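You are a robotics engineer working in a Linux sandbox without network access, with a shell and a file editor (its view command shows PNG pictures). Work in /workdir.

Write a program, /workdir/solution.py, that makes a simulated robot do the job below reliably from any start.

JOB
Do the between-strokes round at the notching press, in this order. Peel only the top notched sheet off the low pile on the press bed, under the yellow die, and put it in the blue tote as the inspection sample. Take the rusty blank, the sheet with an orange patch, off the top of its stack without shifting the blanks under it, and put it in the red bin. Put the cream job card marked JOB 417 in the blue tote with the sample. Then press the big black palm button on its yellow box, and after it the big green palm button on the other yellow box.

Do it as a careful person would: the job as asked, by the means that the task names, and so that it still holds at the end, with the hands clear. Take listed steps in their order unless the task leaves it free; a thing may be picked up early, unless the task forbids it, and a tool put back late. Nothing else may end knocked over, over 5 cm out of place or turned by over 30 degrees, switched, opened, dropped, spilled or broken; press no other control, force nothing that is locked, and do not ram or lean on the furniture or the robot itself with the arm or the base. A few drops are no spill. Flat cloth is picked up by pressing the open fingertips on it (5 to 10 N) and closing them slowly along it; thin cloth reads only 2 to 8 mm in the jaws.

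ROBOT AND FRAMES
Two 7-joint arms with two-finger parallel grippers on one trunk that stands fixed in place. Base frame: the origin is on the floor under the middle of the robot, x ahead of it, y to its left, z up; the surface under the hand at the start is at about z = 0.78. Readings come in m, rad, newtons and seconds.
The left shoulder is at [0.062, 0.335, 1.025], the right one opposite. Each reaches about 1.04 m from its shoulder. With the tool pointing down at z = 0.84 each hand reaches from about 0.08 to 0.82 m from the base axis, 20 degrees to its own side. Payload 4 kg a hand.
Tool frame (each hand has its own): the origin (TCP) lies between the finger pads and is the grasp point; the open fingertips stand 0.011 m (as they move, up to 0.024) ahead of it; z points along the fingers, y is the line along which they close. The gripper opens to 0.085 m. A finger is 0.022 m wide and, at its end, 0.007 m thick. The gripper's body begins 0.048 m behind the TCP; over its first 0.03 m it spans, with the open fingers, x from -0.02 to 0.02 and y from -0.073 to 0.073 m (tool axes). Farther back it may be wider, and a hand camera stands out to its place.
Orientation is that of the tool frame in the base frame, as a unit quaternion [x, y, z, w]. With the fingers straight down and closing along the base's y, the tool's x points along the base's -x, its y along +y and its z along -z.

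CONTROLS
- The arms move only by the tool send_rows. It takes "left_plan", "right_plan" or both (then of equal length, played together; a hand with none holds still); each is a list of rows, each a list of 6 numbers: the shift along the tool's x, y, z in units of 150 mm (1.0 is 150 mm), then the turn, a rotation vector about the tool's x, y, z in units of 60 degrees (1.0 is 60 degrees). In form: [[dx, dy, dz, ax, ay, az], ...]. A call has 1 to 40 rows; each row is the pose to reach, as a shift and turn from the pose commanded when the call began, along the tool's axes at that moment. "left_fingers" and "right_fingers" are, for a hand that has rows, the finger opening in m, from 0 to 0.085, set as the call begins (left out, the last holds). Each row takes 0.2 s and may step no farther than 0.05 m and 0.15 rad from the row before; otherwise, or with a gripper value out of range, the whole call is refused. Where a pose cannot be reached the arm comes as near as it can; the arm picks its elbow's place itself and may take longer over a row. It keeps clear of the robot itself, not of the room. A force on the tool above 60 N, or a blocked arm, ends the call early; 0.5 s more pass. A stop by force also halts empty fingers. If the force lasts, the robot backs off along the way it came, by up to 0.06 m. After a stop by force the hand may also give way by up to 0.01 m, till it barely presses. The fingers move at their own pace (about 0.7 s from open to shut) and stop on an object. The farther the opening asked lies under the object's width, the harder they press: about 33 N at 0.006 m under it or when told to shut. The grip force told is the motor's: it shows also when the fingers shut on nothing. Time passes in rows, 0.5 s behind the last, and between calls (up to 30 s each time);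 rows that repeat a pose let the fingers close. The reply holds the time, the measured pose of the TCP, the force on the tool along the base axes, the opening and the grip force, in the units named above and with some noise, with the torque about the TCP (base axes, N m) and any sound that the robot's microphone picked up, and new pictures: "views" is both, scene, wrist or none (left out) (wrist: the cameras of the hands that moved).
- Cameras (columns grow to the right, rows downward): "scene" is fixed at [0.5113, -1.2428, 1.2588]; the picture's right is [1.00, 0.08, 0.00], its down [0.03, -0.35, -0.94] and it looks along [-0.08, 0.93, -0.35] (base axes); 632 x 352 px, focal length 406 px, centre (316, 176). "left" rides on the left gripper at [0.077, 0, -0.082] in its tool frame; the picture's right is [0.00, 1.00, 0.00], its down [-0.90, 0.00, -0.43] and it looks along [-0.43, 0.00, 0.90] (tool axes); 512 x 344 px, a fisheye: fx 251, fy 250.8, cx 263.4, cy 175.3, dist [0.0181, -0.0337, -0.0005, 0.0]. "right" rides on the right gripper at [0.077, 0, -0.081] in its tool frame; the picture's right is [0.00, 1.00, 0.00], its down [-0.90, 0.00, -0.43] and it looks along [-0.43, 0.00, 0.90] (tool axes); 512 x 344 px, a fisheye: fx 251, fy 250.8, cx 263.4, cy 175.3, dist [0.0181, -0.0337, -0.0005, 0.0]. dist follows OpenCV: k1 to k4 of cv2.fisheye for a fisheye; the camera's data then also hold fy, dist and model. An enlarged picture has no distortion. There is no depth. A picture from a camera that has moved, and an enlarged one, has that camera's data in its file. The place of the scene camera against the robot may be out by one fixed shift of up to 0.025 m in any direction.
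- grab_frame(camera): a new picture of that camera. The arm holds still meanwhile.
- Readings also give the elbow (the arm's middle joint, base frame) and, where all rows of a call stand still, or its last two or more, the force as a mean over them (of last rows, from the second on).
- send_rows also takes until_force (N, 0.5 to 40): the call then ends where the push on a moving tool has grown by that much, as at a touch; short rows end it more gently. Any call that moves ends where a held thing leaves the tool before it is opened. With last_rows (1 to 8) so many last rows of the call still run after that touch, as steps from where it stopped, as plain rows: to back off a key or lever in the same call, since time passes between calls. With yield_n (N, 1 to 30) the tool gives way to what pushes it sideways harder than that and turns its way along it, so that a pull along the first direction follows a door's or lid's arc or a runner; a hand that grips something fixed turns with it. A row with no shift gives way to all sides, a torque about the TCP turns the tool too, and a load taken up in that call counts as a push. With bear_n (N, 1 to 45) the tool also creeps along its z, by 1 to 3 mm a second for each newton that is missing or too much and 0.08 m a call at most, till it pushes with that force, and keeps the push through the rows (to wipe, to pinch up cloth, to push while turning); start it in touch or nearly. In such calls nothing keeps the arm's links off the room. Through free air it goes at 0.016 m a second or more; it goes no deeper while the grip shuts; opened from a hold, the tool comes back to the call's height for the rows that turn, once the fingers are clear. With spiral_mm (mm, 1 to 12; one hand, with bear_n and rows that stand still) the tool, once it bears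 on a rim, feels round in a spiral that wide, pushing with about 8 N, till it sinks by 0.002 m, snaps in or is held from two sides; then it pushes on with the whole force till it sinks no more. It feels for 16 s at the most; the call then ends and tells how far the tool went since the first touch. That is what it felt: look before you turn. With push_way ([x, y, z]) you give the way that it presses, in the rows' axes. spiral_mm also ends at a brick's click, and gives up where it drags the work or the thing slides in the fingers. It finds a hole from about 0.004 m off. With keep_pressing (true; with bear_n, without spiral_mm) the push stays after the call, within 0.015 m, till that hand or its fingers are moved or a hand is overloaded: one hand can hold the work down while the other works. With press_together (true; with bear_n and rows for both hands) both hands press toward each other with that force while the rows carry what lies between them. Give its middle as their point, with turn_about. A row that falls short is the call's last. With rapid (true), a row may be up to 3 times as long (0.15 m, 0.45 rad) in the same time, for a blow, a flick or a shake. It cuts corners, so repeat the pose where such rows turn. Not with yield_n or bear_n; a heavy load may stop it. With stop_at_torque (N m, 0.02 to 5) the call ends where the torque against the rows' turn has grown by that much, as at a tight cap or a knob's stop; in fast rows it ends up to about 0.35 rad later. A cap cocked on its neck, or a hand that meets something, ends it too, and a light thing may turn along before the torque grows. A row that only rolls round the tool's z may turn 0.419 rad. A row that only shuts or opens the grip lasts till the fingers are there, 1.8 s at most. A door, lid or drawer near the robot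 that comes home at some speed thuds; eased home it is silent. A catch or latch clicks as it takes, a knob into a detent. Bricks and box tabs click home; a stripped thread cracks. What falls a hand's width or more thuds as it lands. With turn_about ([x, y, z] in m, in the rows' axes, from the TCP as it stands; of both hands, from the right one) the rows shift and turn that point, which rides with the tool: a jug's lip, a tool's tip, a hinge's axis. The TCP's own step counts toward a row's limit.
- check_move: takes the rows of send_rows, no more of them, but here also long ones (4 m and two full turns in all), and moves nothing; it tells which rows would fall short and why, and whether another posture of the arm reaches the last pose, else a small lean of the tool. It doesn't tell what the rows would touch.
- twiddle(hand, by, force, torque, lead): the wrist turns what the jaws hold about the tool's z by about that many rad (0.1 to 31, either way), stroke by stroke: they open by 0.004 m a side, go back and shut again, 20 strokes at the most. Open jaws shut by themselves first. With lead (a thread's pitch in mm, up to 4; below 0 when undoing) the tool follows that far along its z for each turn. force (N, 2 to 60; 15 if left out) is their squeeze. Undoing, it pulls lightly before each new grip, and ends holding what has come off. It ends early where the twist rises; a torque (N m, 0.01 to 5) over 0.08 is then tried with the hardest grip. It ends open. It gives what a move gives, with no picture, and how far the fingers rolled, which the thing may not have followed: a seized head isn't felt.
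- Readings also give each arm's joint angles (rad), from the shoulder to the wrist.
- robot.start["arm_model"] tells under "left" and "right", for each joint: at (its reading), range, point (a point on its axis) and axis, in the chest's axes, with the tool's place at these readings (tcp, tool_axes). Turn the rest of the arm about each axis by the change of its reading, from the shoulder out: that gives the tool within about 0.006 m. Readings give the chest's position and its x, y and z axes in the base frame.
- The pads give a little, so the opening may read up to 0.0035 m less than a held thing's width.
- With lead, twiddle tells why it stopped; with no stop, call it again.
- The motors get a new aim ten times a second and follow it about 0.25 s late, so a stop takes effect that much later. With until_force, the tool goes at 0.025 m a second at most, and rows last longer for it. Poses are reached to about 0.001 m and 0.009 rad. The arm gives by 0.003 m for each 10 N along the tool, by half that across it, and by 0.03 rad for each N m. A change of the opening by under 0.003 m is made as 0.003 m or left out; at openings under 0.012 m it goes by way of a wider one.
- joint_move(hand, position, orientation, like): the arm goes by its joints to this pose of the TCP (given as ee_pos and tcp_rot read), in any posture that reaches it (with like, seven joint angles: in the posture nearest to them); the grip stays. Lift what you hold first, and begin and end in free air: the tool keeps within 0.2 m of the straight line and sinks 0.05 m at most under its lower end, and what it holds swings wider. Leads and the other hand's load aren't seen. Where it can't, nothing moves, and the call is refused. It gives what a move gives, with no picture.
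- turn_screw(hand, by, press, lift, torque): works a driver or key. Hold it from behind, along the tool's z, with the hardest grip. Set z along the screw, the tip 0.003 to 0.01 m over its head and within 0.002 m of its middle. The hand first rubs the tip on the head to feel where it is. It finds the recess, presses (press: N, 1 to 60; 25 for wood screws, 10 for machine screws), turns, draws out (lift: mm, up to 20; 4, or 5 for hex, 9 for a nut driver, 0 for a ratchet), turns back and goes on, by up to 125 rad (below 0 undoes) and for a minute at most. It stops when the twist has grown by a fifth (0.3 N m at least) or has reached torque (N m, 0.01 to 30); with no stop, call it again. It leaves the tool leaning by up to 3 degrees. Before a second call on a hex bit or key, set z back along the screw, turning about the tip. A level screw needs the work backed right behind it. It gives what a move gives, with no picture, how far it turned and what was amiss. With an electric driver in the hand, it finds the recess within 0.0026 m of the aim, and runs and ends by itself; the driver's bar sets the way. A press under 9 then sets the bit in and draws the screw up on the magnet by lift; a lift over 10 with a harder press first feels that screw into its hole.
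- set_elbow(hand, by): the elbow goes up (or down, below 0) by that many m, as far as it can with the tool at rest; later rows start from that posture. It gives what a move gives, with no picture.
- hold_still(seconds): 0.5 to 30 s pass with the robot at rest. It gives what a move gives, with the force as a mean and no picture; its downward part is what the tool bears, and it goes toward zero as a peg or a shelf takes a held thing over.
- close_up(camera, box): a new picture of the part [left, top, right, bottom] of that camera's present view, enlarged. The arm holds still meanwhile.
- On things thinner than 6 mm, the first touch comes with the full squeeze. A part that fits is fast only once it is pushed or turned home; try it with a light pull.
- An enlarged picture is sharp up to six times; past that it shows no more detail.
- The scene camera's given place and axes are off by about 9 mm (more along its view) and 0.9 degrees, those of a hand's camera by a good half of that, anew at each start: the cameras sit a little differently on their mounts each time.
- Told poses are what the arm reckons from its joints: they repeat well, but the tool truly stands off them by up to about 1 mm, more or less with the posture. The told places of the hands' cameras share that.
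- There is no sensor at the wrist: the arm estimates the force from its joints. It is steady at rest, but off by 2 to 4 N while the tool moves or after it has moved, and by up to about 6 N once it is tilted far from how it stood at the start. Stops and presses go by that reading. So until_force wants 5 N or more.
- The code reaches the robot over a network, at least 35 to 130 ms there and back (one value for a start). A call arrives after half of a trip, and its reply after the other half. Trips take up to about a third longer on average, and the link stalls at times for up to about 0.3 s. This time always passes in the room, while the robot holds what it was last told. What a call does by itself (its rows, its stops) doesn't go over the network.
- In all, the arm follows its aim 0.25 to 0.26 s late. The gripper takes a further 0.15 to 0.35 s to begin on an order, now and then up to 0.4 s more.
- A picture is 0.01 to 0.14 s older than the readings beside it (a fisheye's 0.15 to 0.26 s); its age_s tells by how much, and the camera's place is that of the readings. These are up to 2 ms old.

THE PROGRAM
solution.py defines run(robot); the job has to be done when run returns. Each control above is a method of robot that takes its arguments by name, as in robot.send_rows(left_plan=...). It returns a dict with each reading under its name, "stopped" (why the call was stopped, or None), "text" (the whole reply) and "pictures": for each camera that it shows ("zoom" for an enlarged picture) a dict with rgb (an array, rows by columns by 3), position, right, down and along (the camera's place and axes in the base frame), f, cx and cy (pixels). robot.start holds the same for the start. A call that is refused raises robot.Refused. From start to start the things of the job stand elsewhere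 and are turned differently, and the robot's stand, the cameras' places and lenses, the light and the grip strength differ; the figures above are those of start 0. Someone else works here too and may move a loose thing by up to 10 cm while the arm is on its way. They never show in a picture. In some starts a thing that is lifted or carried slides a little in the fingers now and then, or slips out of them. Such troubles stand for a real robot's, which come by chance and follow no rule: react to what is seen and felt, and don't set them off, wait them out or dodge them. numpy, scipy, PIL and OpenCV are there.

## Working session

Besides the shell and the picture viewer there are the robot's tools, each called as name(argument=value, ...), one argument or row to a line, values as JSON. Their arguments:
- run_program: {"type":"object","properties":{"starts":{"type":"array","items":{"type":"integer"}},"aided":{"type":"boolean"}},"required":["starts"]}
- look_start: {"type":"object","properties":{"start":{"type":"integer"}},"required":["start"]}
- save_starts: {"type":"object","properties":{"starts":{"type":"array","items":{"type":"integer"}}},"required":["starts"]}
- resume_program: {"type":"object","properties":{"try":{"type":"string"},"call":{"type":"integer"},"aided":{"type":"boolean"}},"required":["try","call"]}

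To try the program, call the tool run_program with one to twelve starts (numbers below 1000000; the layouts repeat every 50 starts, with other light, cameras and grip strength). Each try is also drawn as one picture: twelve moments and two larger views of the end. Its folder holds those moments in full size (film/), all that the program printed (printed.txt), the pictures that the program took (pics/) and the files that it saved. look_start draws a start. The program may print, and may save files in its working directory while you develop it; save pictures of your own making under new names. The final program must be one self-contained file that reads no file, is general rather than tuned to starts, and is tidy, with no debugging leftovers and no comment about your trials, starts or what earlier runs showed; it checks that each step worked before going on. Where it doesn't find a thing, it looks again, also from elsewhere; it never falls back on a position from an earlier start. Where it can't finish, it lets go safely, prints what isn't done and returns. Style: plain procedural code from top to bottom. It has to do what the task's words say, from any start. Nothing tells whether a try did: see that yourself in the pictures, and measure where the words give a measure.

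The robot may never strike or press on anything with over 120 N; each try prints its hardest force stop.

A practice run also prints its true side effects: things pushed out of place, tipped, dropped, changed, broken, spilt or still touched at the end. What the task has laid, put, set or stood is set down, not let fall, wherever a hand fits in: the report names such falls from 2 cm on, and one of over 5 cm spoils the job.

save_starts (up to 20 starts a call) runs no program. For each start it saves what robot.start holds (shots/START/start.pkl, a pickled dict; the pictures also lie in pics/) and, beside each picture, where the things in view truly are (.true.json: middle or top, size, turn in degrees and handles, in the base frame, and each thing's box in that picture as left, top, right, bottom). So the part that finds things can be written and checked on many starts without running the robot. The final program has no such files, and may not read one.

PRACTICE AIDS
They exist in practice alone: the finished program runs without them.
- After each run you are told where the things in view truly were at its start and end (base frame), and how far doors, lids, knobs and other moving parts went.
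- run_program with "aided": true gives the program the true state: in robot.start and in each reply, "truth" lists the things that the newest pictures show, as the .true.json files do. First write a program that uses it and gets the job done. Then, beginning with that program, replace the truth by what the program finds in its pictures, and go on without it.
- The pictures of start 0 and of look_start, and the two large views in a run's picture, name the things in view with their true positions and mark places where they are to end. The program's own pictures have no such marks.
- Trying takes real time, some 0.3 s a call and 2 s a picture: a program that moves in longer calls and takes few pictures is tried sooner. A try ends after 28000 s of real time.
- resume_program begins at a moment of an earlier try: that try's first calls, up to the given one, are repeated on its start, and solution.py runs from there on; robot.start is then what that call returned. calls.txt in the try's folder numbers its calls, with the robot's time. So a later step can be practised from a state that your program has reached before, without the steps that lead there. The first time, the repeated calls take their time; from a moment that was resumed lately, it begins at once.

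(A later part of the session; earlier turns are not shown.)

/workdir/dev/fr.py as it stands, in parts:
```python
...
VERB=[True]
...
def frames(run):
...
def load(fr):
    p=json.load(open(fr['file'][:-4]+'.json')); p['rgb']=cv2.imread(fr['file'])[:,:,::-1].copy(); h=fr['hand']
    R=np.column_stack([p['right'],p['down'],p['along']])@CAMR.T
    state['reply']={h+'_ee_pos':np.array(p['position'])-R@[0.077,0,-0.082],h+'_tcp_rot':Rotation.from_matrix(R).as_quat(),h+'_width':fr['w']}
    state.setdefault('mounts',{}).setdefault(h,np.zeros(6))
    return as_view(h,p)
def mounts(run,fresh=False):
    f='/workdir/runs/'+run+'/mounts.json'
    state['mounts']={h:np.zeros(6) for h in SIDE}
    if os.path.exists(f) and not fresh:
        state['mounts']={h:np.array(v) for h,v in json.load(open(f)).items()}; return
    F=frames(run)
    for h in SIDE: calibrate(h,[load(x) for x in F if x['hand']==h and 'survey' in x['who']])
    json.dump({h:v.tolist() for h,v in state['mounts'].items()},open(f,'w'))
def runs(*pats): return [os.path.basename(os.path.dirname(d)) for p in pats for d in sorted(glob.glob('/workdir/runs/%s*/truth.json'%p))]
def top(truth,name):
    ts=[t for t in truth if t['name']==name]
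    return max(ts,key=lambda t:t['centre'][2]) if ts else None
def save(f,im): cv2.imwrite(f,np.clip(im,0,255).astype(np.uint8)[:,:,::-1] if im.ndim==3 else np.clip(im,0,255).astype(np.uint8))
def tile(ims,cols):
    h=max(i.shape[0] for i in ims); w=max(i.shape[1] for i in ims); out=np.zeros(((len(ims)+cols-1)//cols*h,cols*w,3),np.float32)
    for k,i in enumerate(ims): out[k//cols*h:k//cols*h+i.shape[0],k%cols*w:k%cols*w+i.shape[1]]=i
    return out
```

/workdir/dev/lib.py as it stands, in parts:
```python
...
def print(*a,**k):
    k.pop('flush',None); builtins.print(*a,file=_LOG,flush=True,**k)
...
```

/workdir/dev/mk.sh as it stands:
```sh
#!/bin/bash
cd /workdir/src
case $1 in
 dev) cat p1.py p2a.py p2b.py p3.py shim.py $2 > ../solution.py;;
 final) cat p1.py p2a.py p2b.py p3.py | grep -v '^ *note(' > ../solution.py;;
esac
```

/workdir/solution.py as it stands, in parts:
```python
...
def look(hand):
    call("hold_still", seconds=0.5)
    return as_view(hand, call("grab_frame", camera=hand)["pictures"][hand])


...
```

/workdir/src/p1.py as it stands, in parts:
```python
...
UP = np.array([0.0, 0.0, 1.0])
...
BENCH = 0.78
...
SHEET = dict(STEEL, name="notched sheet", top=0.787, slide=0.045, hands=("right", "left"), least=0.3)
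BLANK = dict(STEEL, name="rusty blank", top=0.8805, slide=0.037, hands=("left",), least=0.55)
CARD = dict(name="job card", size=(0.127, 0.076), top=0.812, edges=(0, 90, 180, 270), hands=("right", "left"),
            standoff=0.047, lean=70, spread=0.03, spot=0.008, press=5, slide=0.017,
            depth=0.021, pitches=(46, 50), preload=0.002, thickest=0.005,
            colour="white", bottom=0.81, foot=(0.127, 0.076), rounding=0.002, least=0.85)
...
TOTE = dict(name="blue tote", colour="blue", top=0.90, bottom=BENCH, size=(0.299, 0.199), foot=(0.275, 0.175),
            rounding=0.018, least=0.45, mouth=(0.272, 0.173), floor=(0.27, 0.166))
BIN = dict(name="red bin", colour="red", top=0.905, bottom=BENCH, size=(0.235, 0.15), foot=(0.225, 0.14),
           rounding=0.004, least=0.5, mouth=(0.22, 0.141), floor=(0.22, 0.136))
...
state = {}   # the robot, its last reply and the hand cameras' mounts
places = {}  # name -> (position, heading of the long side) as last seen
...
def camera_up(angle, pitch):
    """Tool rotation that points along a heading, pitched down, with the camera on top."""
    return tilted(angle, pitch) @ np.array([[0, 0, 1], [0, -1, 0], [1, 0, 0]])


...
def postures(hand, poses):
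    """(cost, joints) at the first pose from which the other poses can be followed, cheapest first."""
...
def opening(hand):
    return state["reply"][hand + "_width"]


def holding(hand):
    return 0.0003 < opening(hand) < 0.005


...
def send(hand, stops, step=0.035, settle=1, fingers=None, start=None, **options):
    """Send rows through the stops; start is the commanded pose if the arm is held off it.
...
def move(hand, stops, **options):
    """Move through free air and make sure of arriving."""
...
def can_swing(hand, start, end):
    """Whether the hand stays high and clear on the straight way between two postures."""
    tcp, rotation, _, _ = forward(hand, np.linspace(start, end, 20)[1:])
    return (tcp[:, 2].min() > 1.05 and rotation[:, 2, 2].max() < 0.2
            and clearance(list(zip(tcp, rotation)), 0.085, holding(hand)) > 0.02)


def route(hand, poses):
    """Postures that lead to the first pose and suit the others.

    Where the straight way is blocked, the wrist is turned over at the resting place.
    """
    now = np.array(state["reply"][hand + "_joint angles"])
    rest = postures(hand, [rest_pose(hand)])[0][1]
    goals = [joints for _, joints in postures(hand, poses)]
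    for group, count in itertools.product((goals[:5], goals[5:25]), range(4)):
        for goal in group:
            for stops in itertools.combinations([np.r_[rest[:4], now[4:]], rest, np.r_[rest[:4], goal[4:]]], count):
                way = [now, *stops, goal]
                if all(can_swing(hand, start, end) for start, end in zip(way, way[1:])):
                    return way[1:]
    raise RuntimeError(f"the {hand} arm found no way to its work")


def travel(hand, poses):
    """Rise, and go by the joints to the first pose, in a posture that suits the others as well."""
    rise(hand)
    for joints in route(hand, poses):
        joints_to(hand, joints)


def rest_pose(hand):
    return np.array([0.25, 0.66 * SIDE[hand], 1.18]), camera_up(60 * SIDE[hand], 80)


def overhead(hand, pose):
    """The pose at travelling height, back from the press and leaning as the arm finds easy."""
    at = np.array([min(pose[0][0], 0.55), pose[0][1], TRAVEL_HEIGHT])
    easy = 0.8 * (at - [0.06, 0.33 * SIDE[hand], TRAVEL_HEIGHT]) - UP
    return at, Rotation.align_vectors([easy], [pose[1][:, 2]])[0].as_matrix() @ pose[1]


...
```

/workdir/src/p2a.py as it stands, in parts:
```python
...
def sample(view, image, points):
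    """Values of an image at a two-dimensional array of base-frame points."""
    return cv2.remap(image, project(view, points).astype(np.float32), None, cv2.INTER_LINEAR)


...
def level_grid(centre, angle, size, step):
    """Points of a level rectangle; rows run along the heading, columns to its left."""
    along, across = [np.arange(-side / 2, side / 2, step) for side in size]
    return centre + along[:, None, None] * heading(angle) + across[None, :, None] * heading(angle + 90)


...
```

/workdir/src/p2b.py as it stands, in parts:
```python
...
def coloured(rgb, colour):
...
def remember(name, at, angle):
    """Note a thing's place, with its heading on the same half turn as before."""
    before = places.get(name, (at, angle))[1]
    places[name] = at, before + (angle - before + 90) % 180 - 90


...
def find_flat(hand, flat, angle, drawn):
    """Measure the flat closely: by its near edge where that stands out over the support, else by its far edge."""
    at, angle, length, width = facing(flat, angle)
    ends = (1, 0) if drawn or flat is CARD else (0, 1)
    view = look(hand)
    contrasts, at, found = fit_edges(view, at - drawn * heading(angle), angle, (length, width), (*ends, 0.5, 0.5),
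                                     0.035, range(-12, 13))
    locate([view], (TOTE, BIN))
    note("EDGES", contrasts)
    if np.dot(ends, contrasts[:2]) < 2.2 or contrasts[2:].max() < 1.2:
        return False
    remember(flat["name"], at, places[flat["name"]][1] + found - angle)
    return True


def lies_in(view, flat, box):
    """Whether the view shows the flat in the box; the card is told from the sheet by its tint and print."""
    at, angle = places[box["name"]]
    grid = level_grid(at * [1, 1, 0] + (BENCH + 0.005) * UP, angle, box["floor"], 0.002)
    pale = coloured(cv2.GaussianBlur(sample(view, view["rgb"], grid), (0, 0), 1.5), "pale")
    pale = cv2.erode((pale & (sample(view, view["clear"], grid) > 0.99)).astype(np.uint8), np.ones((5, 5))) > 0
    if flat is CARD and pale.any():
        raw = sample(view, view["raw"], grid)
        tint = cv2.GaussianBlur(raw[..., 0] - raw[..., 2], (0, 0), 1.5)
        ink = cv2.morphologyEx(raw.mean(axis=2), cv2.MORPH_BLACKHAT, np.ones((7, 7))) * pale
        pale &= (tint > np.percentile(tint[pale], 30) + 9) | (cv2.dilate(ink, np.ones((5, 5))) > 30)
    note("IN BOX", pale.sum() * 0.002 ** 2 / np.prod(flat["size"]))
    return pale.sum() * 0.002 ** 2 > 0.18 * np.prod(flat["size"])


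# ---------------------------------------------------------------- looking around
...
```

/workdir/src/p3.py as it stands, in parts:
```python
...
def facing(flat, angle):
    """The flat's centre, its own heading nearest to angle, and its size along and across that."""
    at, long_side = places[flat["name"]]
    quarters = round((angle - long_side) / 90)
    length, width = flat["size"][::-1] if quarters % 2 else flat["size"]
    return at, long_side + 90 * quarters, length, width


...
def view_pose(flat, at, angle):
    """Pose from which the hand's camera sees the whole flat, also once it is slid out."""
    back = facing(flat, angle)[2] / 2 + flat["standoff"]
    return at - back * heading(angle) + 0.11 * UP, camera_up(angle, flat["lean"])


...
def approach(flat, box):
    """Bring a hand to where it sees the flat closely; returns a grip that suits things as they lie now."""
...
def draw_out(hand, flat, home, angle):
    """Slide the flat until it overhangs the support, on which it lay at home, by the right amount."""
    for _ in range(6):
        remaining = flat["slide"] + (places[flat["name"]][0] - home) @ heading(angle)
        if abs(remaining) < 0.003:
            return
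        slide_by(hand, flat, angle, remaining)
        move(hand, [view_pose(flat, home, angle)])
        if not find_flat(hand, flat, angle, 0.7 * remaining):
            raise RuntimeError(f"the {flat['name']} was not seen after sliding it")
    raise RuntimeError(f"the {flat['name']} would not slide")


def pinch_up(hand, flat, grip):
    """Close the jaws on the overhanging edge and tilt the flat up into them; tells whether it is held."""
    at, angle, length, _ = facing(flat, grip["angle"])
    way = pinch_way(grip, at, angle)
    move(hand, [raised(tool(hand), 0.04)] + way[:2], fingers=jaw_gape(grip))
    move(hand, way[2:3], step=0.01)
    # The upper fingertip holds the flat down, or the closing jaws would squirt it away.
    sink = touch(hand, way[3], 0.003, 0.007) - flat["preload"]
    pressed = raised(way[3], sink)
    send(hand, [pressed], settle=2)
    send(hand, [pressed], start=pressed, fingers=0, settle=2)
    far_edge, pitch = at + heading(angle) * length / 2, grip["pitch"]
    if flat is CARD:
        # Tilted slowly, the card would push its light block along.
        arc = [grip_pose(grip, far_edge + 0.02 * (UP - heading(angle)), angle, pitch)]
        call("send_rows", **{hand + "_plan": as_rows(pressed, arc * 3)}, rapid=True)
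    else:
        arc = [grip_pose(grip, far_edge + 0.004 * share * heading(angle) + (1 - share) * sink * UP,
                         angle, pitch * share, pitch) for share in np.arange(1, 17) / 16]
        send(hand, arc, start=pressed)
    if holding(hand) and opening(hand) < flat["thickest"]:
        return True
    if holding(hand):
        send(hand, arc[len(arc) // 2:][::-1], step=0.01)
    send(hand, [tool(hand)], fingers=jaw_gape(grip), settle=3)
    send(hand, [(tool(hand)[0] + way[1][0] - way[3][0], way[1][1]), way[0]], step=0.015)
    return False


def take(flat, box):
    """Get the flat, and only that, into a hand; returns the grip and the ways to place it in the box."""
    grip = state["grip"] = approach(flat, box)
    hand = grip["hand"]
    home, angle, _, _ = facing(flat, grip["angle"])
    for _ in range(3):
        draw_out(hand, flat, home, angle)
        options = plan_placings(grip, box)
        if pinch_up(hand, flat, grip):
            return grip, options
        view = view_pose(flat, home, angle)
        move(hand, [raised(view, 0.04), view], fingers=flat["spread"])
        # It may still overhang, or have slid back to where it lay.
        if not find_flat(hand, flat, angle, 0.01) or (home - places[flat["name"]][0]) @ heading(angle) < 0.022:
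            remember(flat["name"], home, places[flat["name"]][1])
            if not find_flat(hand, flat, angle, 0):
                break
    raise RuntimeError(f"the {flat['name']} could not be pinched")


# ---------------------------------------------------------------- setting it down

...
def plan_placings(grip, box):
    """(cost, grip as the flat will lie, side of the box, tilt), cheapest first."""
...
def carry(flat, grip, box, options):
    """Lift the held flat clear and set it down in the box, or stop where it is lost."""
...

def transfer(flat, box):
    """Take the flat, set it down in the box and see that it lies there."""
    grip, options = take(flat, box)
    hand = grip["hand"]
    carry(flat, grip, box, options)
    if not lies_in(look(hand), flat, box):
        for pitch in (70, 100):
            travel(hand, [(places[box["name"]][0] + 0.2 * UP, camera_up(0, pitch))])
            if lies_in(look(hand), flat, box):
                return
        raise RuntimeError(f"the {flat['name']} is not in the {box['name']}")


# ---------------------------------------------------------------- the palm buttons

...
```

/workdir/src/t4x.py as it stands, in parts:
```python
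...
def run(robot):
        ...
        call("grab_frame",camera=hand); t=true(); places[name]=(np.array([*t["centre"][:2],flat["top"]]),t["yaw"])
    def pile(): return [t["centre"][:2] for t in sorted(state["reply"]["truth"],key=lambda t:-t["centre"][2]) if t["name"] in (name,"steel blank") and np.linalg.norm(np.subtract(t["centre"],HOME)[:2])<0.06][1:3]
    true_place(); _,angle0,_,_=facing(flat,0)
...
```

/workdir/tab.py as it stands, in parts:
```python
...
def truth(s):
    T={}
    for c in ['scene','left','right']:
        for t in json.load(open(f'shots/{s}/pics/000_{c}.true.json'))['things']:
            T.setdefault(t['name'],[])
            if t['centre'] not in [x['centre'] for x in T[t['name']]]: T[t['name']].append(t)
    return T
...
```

```bash
cd /workdir; for r in runs/040* runs/043*; do echo "$(basename $r): $(awk '/joint_move/&&/approach/{s=$0; sub(/.*N? \[/,"[",s); a=s} /joint_move/&&/hover/{s=$0; sub(/.* w [0-9.]+ [0-9.]+ /,"",s); if(a!=""){printf "\n   %s => ",a; a=""}; printf "%s ",s}' $r/log.txt | sed 's/  */ /g; s/\[ /[/g')"; done | cut -c1-200
```

```text
040_start188: 
 [0.1 0.3 -0.5 1.4 0.2 1.1 -0.5] => [-0.4 0. 0.6 1.4 2.6 -1.2 -1.3] [-0.2 -0.1 -0.3 1.6 0. 1.5 1.2] 
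 [-0.1 0.2 -0.2 1.5 0. 1.1 -0. ] => [-0.1 -0.1 0.1 1.5 0. 1.8 1.7] 
040_start191: 
 [-0.2 0.3 -0.9 1.4 0.4 1.2 -0.4] => [0.5 -0.1 -0.4 2. 1. 0.9 -1.3] 
 [0.7 0.2 0.8 1.5 -0.2 1.1 0.2] => [-0.4 0.1 -0.1 1.4 0.2 1.6 0.3] 
 [0.3 0.1 -0.4 1.6 0. 1.2 2.4] => [0.8 0.7 -0.6 0.7 0.6 1.6 -1.1] 
040_start204: 
 [-0.3 0.3 -0.7 1.4 0.2 1.1 -0.4] => [-0.5 0. 0.6 1.4 2.9 -1.1 -1.4] 
 [-0.2 0.2 -0.4 1.5 0.1 1.1 -0.3] => [0.9 0.2 -0.1 1.2 0.2 1.7 0.2] 
 [-0.3 -0.3 -0.2 1.9 -0.1 1.4 1.6] => [-0.7 0.4 0.3 1. -0.3 1.7 -0.7] 
040_start205: 
 [0.2 0.2 -0.1 1.5 0. 1.1 -0.1] => [-0.7 0.1 -0. 1.4 -0.2 1.6 -0.3] 
 [-0.2 0.2 -0.4 1.5 0.1 1.1 -0.3] => [0.7 0.2 -0.1 1.3 0.1 1.6 0.8] 
040_start206: 
 [0.4 0.3 -0.2 1.3 0.1 1.1 -0.4] => [0.1 -0. 0.5 1.5 -0.1 1.5 -1.2] 
 [0.3 0.2 0.6 1.5 -0.1 1.1 0.3] => [-1.4 0. -0.4 1.4 -2.6 -1.2 1.2] 
 [0.1 -0.1 -0.3 1.7 -0.1 1.3 1.1] => [-0.4 0.1 -0. 1.4 -0.2 1.7 0.3] 
040_start207: 
 [0.6 0.2 0.3 1.4 -0.1 1.1 -0.1] => [0.4 -0. 0.3 1.5 0. 1.8 1.7] 
 [-0.1 0.2 -0.2 1.5 0. 1.1 -0. ] => [0.3 -0.1 0.1 1.6 0. 1.5 -1.6] 
 [0.2 0.2 -0.8 1.5 0.2 1.1 2.1] => [0.1 -0.1 0.1 1.6 -0.2 1.7 0.2] 
040_start209: 
 [0. 0.2 -0.2 1.5 0. 1.1 -0. ] => [-0.3 0. 0.4 1.5 -0.1 1.5 -1.1] the held thing left the tool heard: thud 
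 [-0.2 0.2 -0.4 1.5 0.1 1.1 -0.3] => [0.8 0.1 -0.1 1.3 0.2 1.7 0.1] 
 [0.1 -0.1 -0.2 1.7 -0. 1.2 2.8] => [-0.7 0.1 0. 1.4 -0.2 1.7 0.4] 
040_start210: 
 [0.3 0.2 -0.1 1.4 0. 1.1 -0.1] => [-0.5 0.2 0.3 1.2 -0.2 1.6 -0.8] 
 [-0.3 0.2 -0.5 1.5 0.1 1.1 -0.2] => [0.6 -0.1 -0. 1.6 -0.1 1.6 2.4] 
 [0.6 -0.2 -0. 1.8 -0. 1.3 -2.2] => [-0.8 0.3 -0.1 1.1 0.2 1.6 0.6] 
043_start188: 
 [-0.2 0.3 -0.9 1.4 0.4 1.2 -0.4] => [-0.6 0. 0.5 1.4 2.7 -1.2 -1.3] [-0.2 -0.1 -0.3 1.6 0. 1.5 1.2] 
 [-0.1 0.2 -0.1 1.5 0. 1.1 -0. ] => [-0.1 -0.1 0.1 1.6 0. 1.8 1.8] 
 [0.3 -0.1 -0.5 1.7 -0. 1.2 0.7] => [0. -0. -0. 1.5 -0.2 1.6 -0.4] [-0.2 -0. -0.3 1.5 -0.2 1.6 -0.4] 
043_start191: 
 [-0.2 0.3 -0.9 1.4 0.4 1.2 -0.4] => [0.4 -0.1 -0.5 2.1 1.2 0.9 -1.5] 
043_start205: 
 [0.1 0.2 -0.2 1.5 0. 1.1 -0. ] => [-0.7 0.1 -0.1 1.4 -0.2 1.6 -0.3] 
 [-0.2 0.2 -0.4 1.5 0.1 1.1 -0.3] => [0.7 0.2 -0.1 1.2 0.1 1.6 0.8] 
 [-0.3 -0.2 -0.4 1.8 -0.1 1.3 1.4] => [-0.7 0.1 -0.1 1.4 -0.2 1.6 -0.2] 
043_start209: 
 [0.1 0.2 -0.2 1.5 0. 1.1 -0. ] => [-0.3 0. 0.4 1.5 -0.1 1.5 -1.1] 
 [-0.2 0.2 -0.5 1.5 0.1 1.1 -0.3] => [0.8 0.1 -0.1 1.3 0.2 1.7 0.1] 
 [0.1 -0.1 -0.2 1.7 -0. 1.3 2.8] => [-0.8 0.1 -0. 1.4 -0.2 1.7 0.4] 
043_start211: 
 [0.2 0.2 -0. 1.5 0. 1.1 0. ] => [-0.7 0.2 -0.1 1.3 0.2 1.6 0.6] 
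 [-0.2 0.2 -0.4 1.5 0.1 1.1 -0.3] => [1.1 0.4 -0. 1. 0.2 1.7 0.2] 
 [1.7 0.5 2.3 1.8 -0.5 1.5 -2.5] => [-0.7 0.2 -0. 1.3 0.1 1.6 0.6] 
043_start212: 
 [0.3 0.2 -0. 1.4 0. 1.1 -0.1] => [-0.4 0.1 0.3 1.3 -0.2 1.6 -0.7] 
 [-0.3 0.2 -0.5 1.5 0.1 1.1 -0.2] => [-1.5 0.1 -0.5 1.4 0.9 1.5 0.7] [0.3 -0. -0.4 1.4 0.3 1.6 0.8] the held thing left the tool heard: thud 
 [0.1 -0.1 -0.3 1.7 -0. 1.2 2.8] => [-0.4 0.1 0.3 1.3 -0.2 1.6 -0.7] 
```

```bash
cd /workdir; cat dev/fr.py; python - <<'E'
import json,glob
t=json.load(open('/workdir/runs/043_start212/truth.json'))
for k,v in t.items(): print(k,v['who'],[x['name'] for x in v['truth']][:4])
E
```

```text
import sys,json,glob,re,types,time
import numpy as np,cv2
np.set_printoptions(precision=3,suppress=True,linewidth=200)
import os
SRC=[f for f in ['p1.py','p2a.py','p2b.py'] if os.path.exists('/workdir/src/'+f)]
exec(''.join(open('/workdir/src/'+f).read() for f in SRC))
VERB=[True]
def note(*a):
    if VERB[0]: print('   ',*a)
CAMR=np.column_stack([[0,1,0],[-0.9025,0,-0.4307],[-0.4307,0,0.9025]])
def frames(run):
    d='/workdir/runs/'+run
    T=json.load(open(d+'/truth.json')); keys=sorted(T,key=int)
    W={}
    for l in open(d+'/log.txt'):
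        m=re.match(r' *(\d+) +[\d.]+ [lr] (grab_frame|close_up).* w (\S+)',l)
        if m: W[m[1]]=float(m[3])
    fs=[f for f in sorted(glob.glob(d+'/pics/*.png')) if '/000_' not in f]
    out=[]
    for f,k in [(d+'/pics/000_left.png',None),(d+'/pics/000_right.png',None)]+list(zip(fs,keys)):
        out.append(dict(file=f,hand=f.split('_')[-1][:-4],who=T[k]['who'] if k else ['survey'],truth=T[k]['truth'] if k else [],w=W.get(k,0.085)))
    return out
def load(fr):
    p=json.load(open(fr['file'][:-4]+'.json')); p['rgb']=cv2.imread(fr['file'])[:,:,::-1].copy(); h=fr['hand']
    R=np.column_stack([p['right'],p['down'],p['along']])@CAMR.T
    state['reply']={h+'_ee_pos':np.array(p['position'])-R@[0.077,0,-0.082],h+'_tcp_rot':Rotation.from_matrix(R).as_quat(),h+'_width':fr['w']}
    state.setdefault('mounts',{}).setdefault(h,np.zeros(6))
    return as_view(h,p)
def mounts(run,fresh=False):
    f='/workdir/runs/'+run+'/mounts.json'
    state['mounts']={h:np.zeros(6) for h in SIDE}
    if os.path.exists(f) and not fresh:
        state['mounts']={h:np.array(v) for h,v in json.load(open(f)).items()}; return
    F=frames(run)
    for h in SIDE: calibrate(h,[load(x) for x in F if x['hand']==h and 'survey' in x['who']])
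    json.dump({h:v.tolist() for h,v in state['mounts'].items()},open(f,'w'))
def runs(*pats): return [os.path.basename(os.path.dirname(d)) for p in pats for d in sorted(glob.glob('/workdir/runs/%s*/truth.json'%p))]
def top(truth,name):
    ts=[t for t in truth if t['name']==name]
    return max(ts,key=lambda t:t['centre'][2]) if ts else None
def save(f,im): cv2.imwrite(f,np.clip(im,0,255).astype(np.uint8)[:,:,::-1] if im.ndim==3 else np.clip(im,0,255).astype(np.uint8))
def tile(ims,cols):
    h=max(i.shape[0] for i in ims); w=max(i.shape[1] for i in ims); out=np.zeros(((len(ims)+cols-1)//cols*h,cols*w,3),np.float32)
    for k,i in enumerate(ims): out[k//cols*h:k//cols*h+i.shape[0],k%cols*w:k%cols*w+i.shape[1]]=i
    return out
4 ['look', 'look_from', 'survey'] ['notched sheet', 'dispatch tote', 'rusty blank', 'reject bin']
7 ['look', 'look_from', 'survey'] ['notched sheet', 'dispatch tote', 'rusty blank', 'reject bin']
11 ['look', 'survey'] ['notched sheet', 'dispatch tote', 'rusty blank', 'reject bin']
14 ['look', 'survey'] ['notched sheet', 'dispatch tote', 'rusty blank', 'reject bin']
17 ['look', 'survey'] ['notched sheet', 'dispatch tote', 'rusty blank', 'reject bin']
20 ['look', 'survey'] ['notched sheet', 'dispatch tote', 'rusty blank', 'reject bin']
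23 ['look', 'survey'] ['notched sheet', 'dispatch tote', 'rusty blank', 'reject bin']
28 ['look', 'look_from', 'survey'] ['notched sheet', 'dispatch tote', 'rusty blank', 'reject bin']
31 ['look', 'look_from', 'survey'] ['notched sheet', 'dispatch tote', 'rusty blank', 'reject bin']
35 ['look', 'survey'] ['notched sheet', 'dispatch tote', 'rusty blank', 'reject bin']
38 ['look', 'survey'] ['notched sheet', 'dispatch tote', 'rusty blank', 'reject bin']
41 ['look', 'survey'] ['notched sheet', 'dispatch tote', 'rusty blank', 'reject bin']
44 ['look', 'survey'] ['notched sheet', 'dispatch tote', 'rusty blank', 'reject bin']
47 ['look', 'survey'] ['notched sheet', 'dispatch tote', 'rusty blank', 'reject bin']
51 ['look', 'approach', 'take', 'transfer'] ['notched sheet', 'dispatch tote', 'rusty blank', 'reject bin']
54 ['look', 'find_flat', 'approach', 'take'] ['notched sheet', 'dispatch tote', 'rusty blank', 'reject bin']
62 ['look', 'find_flat', 'draw_out', 'take'] ['notched sheet', 'dispatch tote', 'rusty blank', 'reject bin']
73 ['look', 'hover', 'carry', 'transfer'] ['notched sheet', 'dispatch tote', 'rusty blank', 'reject bin']
80 ['look', 'transfer'] ['notched sheet', 'dispatch tote', 'rusty blank', 'reject bin']
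84 ['look', 'approach', 'take', 'transfer'] ['notched sheet', 'dispatch tote', 'rusty blank', 'reject bin']
87 ['look', 'find_flat', 'approach', 'take'] ['notched sheet', 'dispatch tote', 'rusty blank', 'reject bin']
95 ['look', 'find_flat', 'draw_out', 'take'] ['notched sheet', 'dispatch tote', 'rusty blank', 'reject bin']
107 ['look', 'transfer'] ['notched sheet', 'dispatch tote', 'rusty blank', 'reject bin']
110 ['look', 'transfer'] ['notched sheet', 'dispatch tote', 'rusty blank', 'reject bin']
115 ['look', 'approach', 'take', 'transfer'] ['notched sheet', 'dispatch tote', 'rusty blank', 'reject bin']
118 ['look', 'find_flat', 'approach', 'take'] ['notched sheet', 'dispatch tote', 'rusty blank', 'reject bin']
126 ['look', 'find_flat', 'draw_out', 'take'] ['notched sheet', 'dispatch tote', 'rusty blank', 'reject bin']
136 ['look', 'hover', 'carry', 'transfer'] ['notched sheet', 'dispatch tote', 'rusty blank', 'reject bin']
143 ['look', 'transfer'] ['notched sheet', 'dispatch tote', 'rusty blank', 'reject bin']
148 ['look', 'press_button'] ['notched sheet', 'dispatch tote', 'rusty blank', 'reject bin']
161 ['look', 'press_button'] ['notched sheet', 'dispatch tote', 'rusty blank', 'reject bin']
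```

```bash
cd /workdir; cat > /tmp/q.py <<'E'
exec(open('/workdir/dev/fr.py').read())
VERB[0]=False
pos=[];neg=[]
for r in runs('035','040','043'):
    try: mounts(r)
    except Exception as e: continue
    F=frames(r); k=0
    for f in F:
        if not f['truth']: continue
        isT = f['who'][1]=='transfer'; 
        if not (isT or f['who'][1]=='survey'): continue
        for nm,box,fl in (('dispatch tote',TOTE,'notched sheet'),('reject bin',BIN,'rusty blank')):
            t=top(f['truth'],nm)
            if not t: continue
            v=load(f)
            if np.linalg.norm(v['at'][:2]-t['centre'][:2])>0.17: continue
            grid=level_grid(np.array([*t['centre'][:2],0.785]),t['yaw']+90*(box is BIN),box['floor'],0.002)
            rgb=cv2.GaussianBlur(sample(v,v['rgb'],grid),(0,0),1.5); cl=sample(v,v['clear'],grid)>0.99
            inside=any(x['name']==fl and np.linalg.norm(np.subtract(x['centre'],t['centre'])[:2])<0.08 and x['centre'][2]<0.8 for x in f['truth'])
            fr=[]
            for a,b in ((0.22,8),(0.15,6),(0.1,6),(0.07,5)):
                pale=(np.ptp(rgb,axis=2)<a*rgb.max(axis=2)+b)&(rgb[...,1]>90)&cl
                fr.append((cv2.erode(pale.astype(np.uint8),np.ones((5,5)))>0).sum()*4e-6/0.0222)
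            (pos if inside else neg).append((fr,r,nm,rgb*cl[...,None]))
neg.sort(key=lambda x:-x[0][0]); pos.sort(key=lambda x:x[0][3])
print(len(pos),len(neg))
for L in (neg[:10],pos[:10]):
    for fr,r,nm,_ in L: print(r,nm,np.round(fr,2))
    print()
save('/tmp/m.png',tile([x[3] for x in neg[:12]]+[x[3] for x in pos[:24]],12))
E
python /tmp/q.py
```

```text
53 5
043_start211 reject bin [1.07 0.98 0.92 0.86]
043_start212 reject bin [0.58 0.32 0.15 0.03]
043_start212 reject bin [0.16 0.   0.   0.  ]
043_start191 reject bin [0.02 0.   0.   0.  ]
043_start191 reject bin [0. 0. 0. 0.]

040_start188 dispatch tote [0.95 0.87 0.82 0.  ]
040_start204 dispatch tote [0.89 0.8  0.58 0.  ]
040_start206 dispatch tote [0.96 0.39 0.   0.  ]
040_start207 dispatch tote [0.9  0.83 0.5  0.  ]
043_start188 dispatch tote [0.98 0.88 0.8  0.  ]
043_start211 dispatch tote [0.95 0.86 0.77 0.  ]
043_start212 dispatch tote [0.93 0.83 0.73 0.  ]
043_start209 reject bin [0.97 0.92 0.04 0.  ]
043_start188 reject bin [1.09 0.97 0.93 0.  ]
040_start188 reject bin [1.11 0.98 0.93 0.01]
```

```bash
cd /workdir; cat > /tmp/q.py <<'E'
exec(open('/workdir/dev/fr.py').read())
VERB[0]=False
import pickle
out=[]
for r in runs('025','03','040','043'):
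    try: mounts(r); F=frames(r)
    except Exception as e: continue
    for f in F:
        if not f['truth'] or len(f['who'])<2: continue
        if f['who'][1] not in ('transfer','survey','look_from','press_button','approach','find_flat'): continue
        for nm,box,fl in (('dispatch tote',TOTE,'notched sheet'),('reject bin',BIN,'rusty blank')):
            t=top(f['truth'],nm)
            if not t: continue
            v=load(f)
            if np.linalg.norm(v['at'][:2]-t['centre'][:2])>(0.17 if f['who'][1]=='transfer' else 0.2): continue
            grid=level_grid(np.array([*t['centre'][:2],0.785]),t['yaw']+90*(box is BIN),box['floor'],0.002)
            rgb=sample(v,v['rgb'],grid); cl=sample(v,v['clear'],grid)>0.99
            inside=any(x['name'] in (fl,'steel blank') and np.linalg.norm(np.subtract(x['centre'],t['centre'])[:2])<0.08 and x['centre'][2]<0.8 for x in f['truth'])
            out.append((r,nm,f['who'][1],inside,rgb,cl))
pickle.dump(out,open('/tmp/inbox.pkl','wb'))
E
python /tmp/q.py; cat > /tmp/q2.py <<'E'
exec(open('/workdir/dev/fr.py').read())
import pickle
out=pickle.load(open('/tmp/inbox.pkl','rb'))
res=[]
for r,nm,who,inside,rgb,cl in out:
    b=cv2.GaussianBlur(rgb,(0,0),1.5)
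    pale=(coloured(b,'pale')&cl).astype(np.uint8); K=np.ones((5,5))
    area=cv2.erode(pale,K).sum()*4e-6/0.0222
    rim=(pale>cv2.erode(pale,np.ones((3,3))))&(cv2.erode(cl.astype(np.uint8),K)>0)
    step=cv2.morphologyEx(b.min(axis=2),cv2.MORPH_GRADIENT,K)
    sh=np.median(step[rim]) if rim.any() else 0
    res.append((inside,who,area,sh,rim.sum(),r,nm,rgb*cl[...,None]))
neg=sorted([x for x in res if not x[0]],key=lambda x:-x[2]); pos=sorted([x for x in res if x[0] and x[1]=='transfer'],key=lambda x:x[3])
print(len(neg),len(pos))
for x in neg[:10]+pos[:10]: print(x[0],x[1],'%.2f %.0f %d'%x[2:5],x[5],x[6])
save('/tmp/m.png',tile([x[7] for x in neg[:10]]+[x[7] for x in pos[:10]],10))
E
python /tmp/q2.py
```

```text
69 57
False look_from 0.85 14 285 034_start188 dispatch tote
False transfer 0.58 19 255 043_start212 reject bin
False look_from 0.53 11 268 034_start188 dispatch tote
False look_from 0.49 11 285 034_start188 dispatch tote
False look_from 0.38 7 238 034_start191 dispatch tote
False look_from 0.28 27 95 040_start205 reject bin
False look_from 0.27 24 124 043_start205 reject bin
False look_from 0.26 6 160 043_start191 dispatch tote
False look_from 0.19 13 409 034_start188 reject bin
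False look_from 0.17 6 135 035_start191 dispatch tote
True transfer 1.33 42 260 043_start188 dispatch tote
True transfer 1.11 47 234 040_start188 reject bin
True transfer 0.88 57 186 040_start191 dispatch tote
True transfer 0.93 57 161 043_start191 dispatch tote
True transfer 1.09 59 257 040_start207 reject bin
True transfer 0.95 61 332 040_start188 dispatch tote
True transfer 0.98 62 238 043_start188 dispatch tote
True transfer 1.01 62 264 035_start203 dispatch tote
True transfer 1.07 62 291 034_start161 reject bin
True transfer 1.09 66 284 043_start188 reject bin
```

View /tmp/m.png

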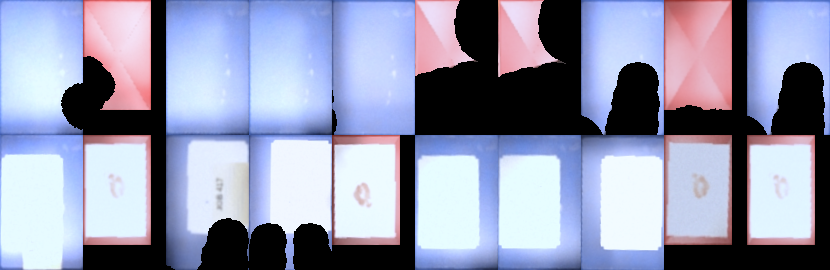

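```bash
cd /workdir; cat > /tmp/q.py <<'E'
exec(open('/workdir/dev/fr.py').read())
VERB[0]=False
res=[]
for r in runs('025','03','040','043'):
    try: mounts(r); F=frames(r)
    except Exception as e: continue
    for f in F:
        if not f['truth'] or len(f['who'])<2 or f['who'][1]!='find_flat' or f['hand']!='left': continue
        t=top(f['truth'],'rusty blank'); ok=bool(t) and t['centre'][2]>0.87
        if not ok: t=top(f['truth'],'steel blank')
        if not t: continue
        v=load(f)
        if np.linalg.norm(v['at'][:2]-t['centre'][:2])>0.25: continue
        grid=level_grid(np.array(t['centre']),t['yaw'],(0.1,0.08),0.002)
        rgb=sample(v,v['rgb'],grid)
        ex=rgb[...,0]-rgb[...,1:].max(axis=2); ex=cv2.GaussianBlur(ex,(0,0),1)
        res.append((ok,coloured(rgb,'orange').sum(),np.percentile(ex,98)-np.median(ex),r,rgb))
res.sort(key=lambda x:x[1])
for x in res[:14]: print(x[:4])
print(len(res),np.median([x[1] for x in res]))
save('/tmp/m.png',cv2.resize(tile([x[4] for x in res[:24]],12),None,fx=2,fy=2))
E
python /tmp/q.py
```

```text
(False, np.int64(0), np.float32(11.6546135), '043_start211')
(False, np.int64(0), np.float32(11.630899), '043_start211')
(False, np.int64(0), np.float32(3.574256), '043_start211')
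(False, np.int64(0), np.float32(8.0741825), '043_start211')
(True, np.int64(89), np.float32(38.82199), '040_start204')
(True, np.int64(94), np.float32(39.379044), '040_start204')
(True, np.int64(153), np.float32(53.565186), '040_start204')
(True, np.int64(164), np.float32(38.005764), '043_start212')
(True, np.int64(169), np.float32(55.85063), '043_start188')
(True, np.int64(180), np.float32(54.98758), '040_start188')
(True, np.int64(181), np.float32(54.850853), '040_start188')
(True, np.int64(181), np.float32(50.60042), '043_start188')
(True, np.int64(185), np.float32(56.112427), '040_start206')
(True, np.int64(186), np.float32(54.000908), '040_start188')
56 253.0
```

```bash
cd /workdir; python - <<'E'
def sub(f,old,new):
    p=open(f).read(); assert p.count(old)==1,(f,old,p.count(old)); open(f,'w').write(p.replace(old,new))
def span(f,a,b,new):
    p=open(f).read(); i=p.index(a); j=p.index(b,i); open(f,'w').write(p[:i]+new+p[j:])
sub('src/p1.py','slide=0.037, hands=("left",)','slide=0.042, hands=("left",)')
span('src/p1.py','def route(','def travel(','''def route(hand, poses):
    """Postures that lead to the first pose and suit the others, by the fewest swings if the hand is loaded.

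    Where the straight way is blocked, the wrist is turned over at the resting place.
    """
    now = np.array(state["reply"][hand + "_joint angles"])
    rest = postures(hand, [rest_pose(hand)])[0][1]
    ways = [(cost + count * (1.5 if holding(hand) else 0.2), [now, *stops, goal])
            for (cost, goal), count in itertools.product(postures(hand, poses), range(4))
            for stops in itertools.combinations([np.r_[rest[:4], now[4:]], rest, np.r_[rest[:4], goal[4:]]], count)]
    for _, way in sorted(ways, key=lambda way: way[0]):
        if all(can_swing(hand, start, end) for start, end in zip(way, way[1:])):
            return way[1:]
    raise RuntimeError(f"the {hand} arm found no way to its work")


''')
sub('src/p2b.py','''    if np.dot(ends, contrasts[:2]) < 2.2 or contrasts[2:].max() < 1.2:
        return False
''','''    rust = coloured(sample(view, view["rgb"], level_grid(at, found, (0.08, 0.1), 0.002)), "orange").sum()
    if np.dot(ends, contrasts[:2]) < 2.2 or contrasts[2:].max() < 1.2 or flat is BLANK and rust < 20:
        return False
''')
span('src/p2b.py','def lies_in(','    if flat is CARD and pale.any()','''def lies_in(view, flat, box):
    """Whether the view shows the flat in the box.

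    It is told from glare by its sharp outline, and the card from the sheet by its tint and print.
    """
    at, angle = places[box["name"]]
    grid = level_grid(at * [1, 1, 0] + (BENCH + 0.005) * UP, angle, box["floor"], 0.002)
    rgb, near = cv2.GaussianBlur(sample(view, view["rgb"], grid), (0, 0), 1.5), np.ones((5, 5))
    clear = sample(view, view["clear"], grid) > 0.99
    pale = (coloured(rgb, "pale") & clear).astype(np.uint8)
    outline = (pale > cv2.erode(pale, None)) & (cv2.erode(clear.astype(np.uint8), near) > 0)
    if not outline.any() or np.median(cv2.morphologyEx(rgb.min(axis=2), cv2.MORPH_GRADIENT, near)[outline]) < 32:
        return False
    pale = cv2.erode(pale, near) > 0
''')
sub('src/p2b.py','(cv2.dilate(ink, np.ones((5, 5))) > 30)','(cv2.dilate(ink, near) > 30)')
sub('src/p3.py','if abs(remaining) < 0.003:','if abs(remaining) < 0.0025:')
sub('src/p3.py','''    if holding(hand):
        send(hand, arc[len(arc) // 2:][::-1], step=0.01)
''','''    if opening(hand) >= flat["thickest"]:
        send(hand, arc[len(arc) // 4:][::-1], step=0.01)
''')
span('src/p3.py','def take(','# ---------------------------------------------------------------- setting it down','''def find_again(hand, flat, home, angle):
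    """Measure the flat after a failed try: it may still overhang, or lie back at home; tells whether it is there."""
    view = view_pose(flat, home, angle)
    travel(hand, [overhead(hand, view), view])
    move(hand, [view], fingers=flat["spread"])
    remember(flat["name"], home, places[flat["name"]][1])
    return find_flat(hand, flat, angle, 0.02) or find_flat(hand, flat, angle, 0)


''')
span('src/p3.py','def transfer(','# ---------------------------------------------------------------- the palm','''def seen_in(hand, flat, box):
    """Look for the flat in the box, from elsewhere too if need be."""
    if lies_in(look(hand), flat, box):
        return True
    for pitch in (70, 100):
        travel(hand, [(places[box["name"]][0] + 0.2 * UP, camera_up(0, pitch))])
        if lies_in(look(hand), flat, box):
            return True
    return False


def transfer(flat, box):
    """Take the flat, and only that, set it down in the box and see that it lies there."""
    grip = state["grip"] = approach(flat, box)
    hand = grip["hand"]
    home, angle, _, _ = facing(flat, grip["angle"])
    for _ in range(4):
        draw_out(hand, flat, home, angle)
        options = plan_placings(grip, box)
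        if pinch_up(hand, flat, grip):
            carry(flat, grip, box, options)
            if seen_in(hand, flat, box):
                return
            if flat is SHEET:
                break  # The next sheet on the pile would pass for the lost one.
        if not find_again(hand, flat, home, angle):
            break
    raise RuntimeError(f"the {flat['name']} slipped and could not be taken again")


''')
E
dev/mk.sh dev; grep -n "take(" solution.py
```

```text
(no output)
```

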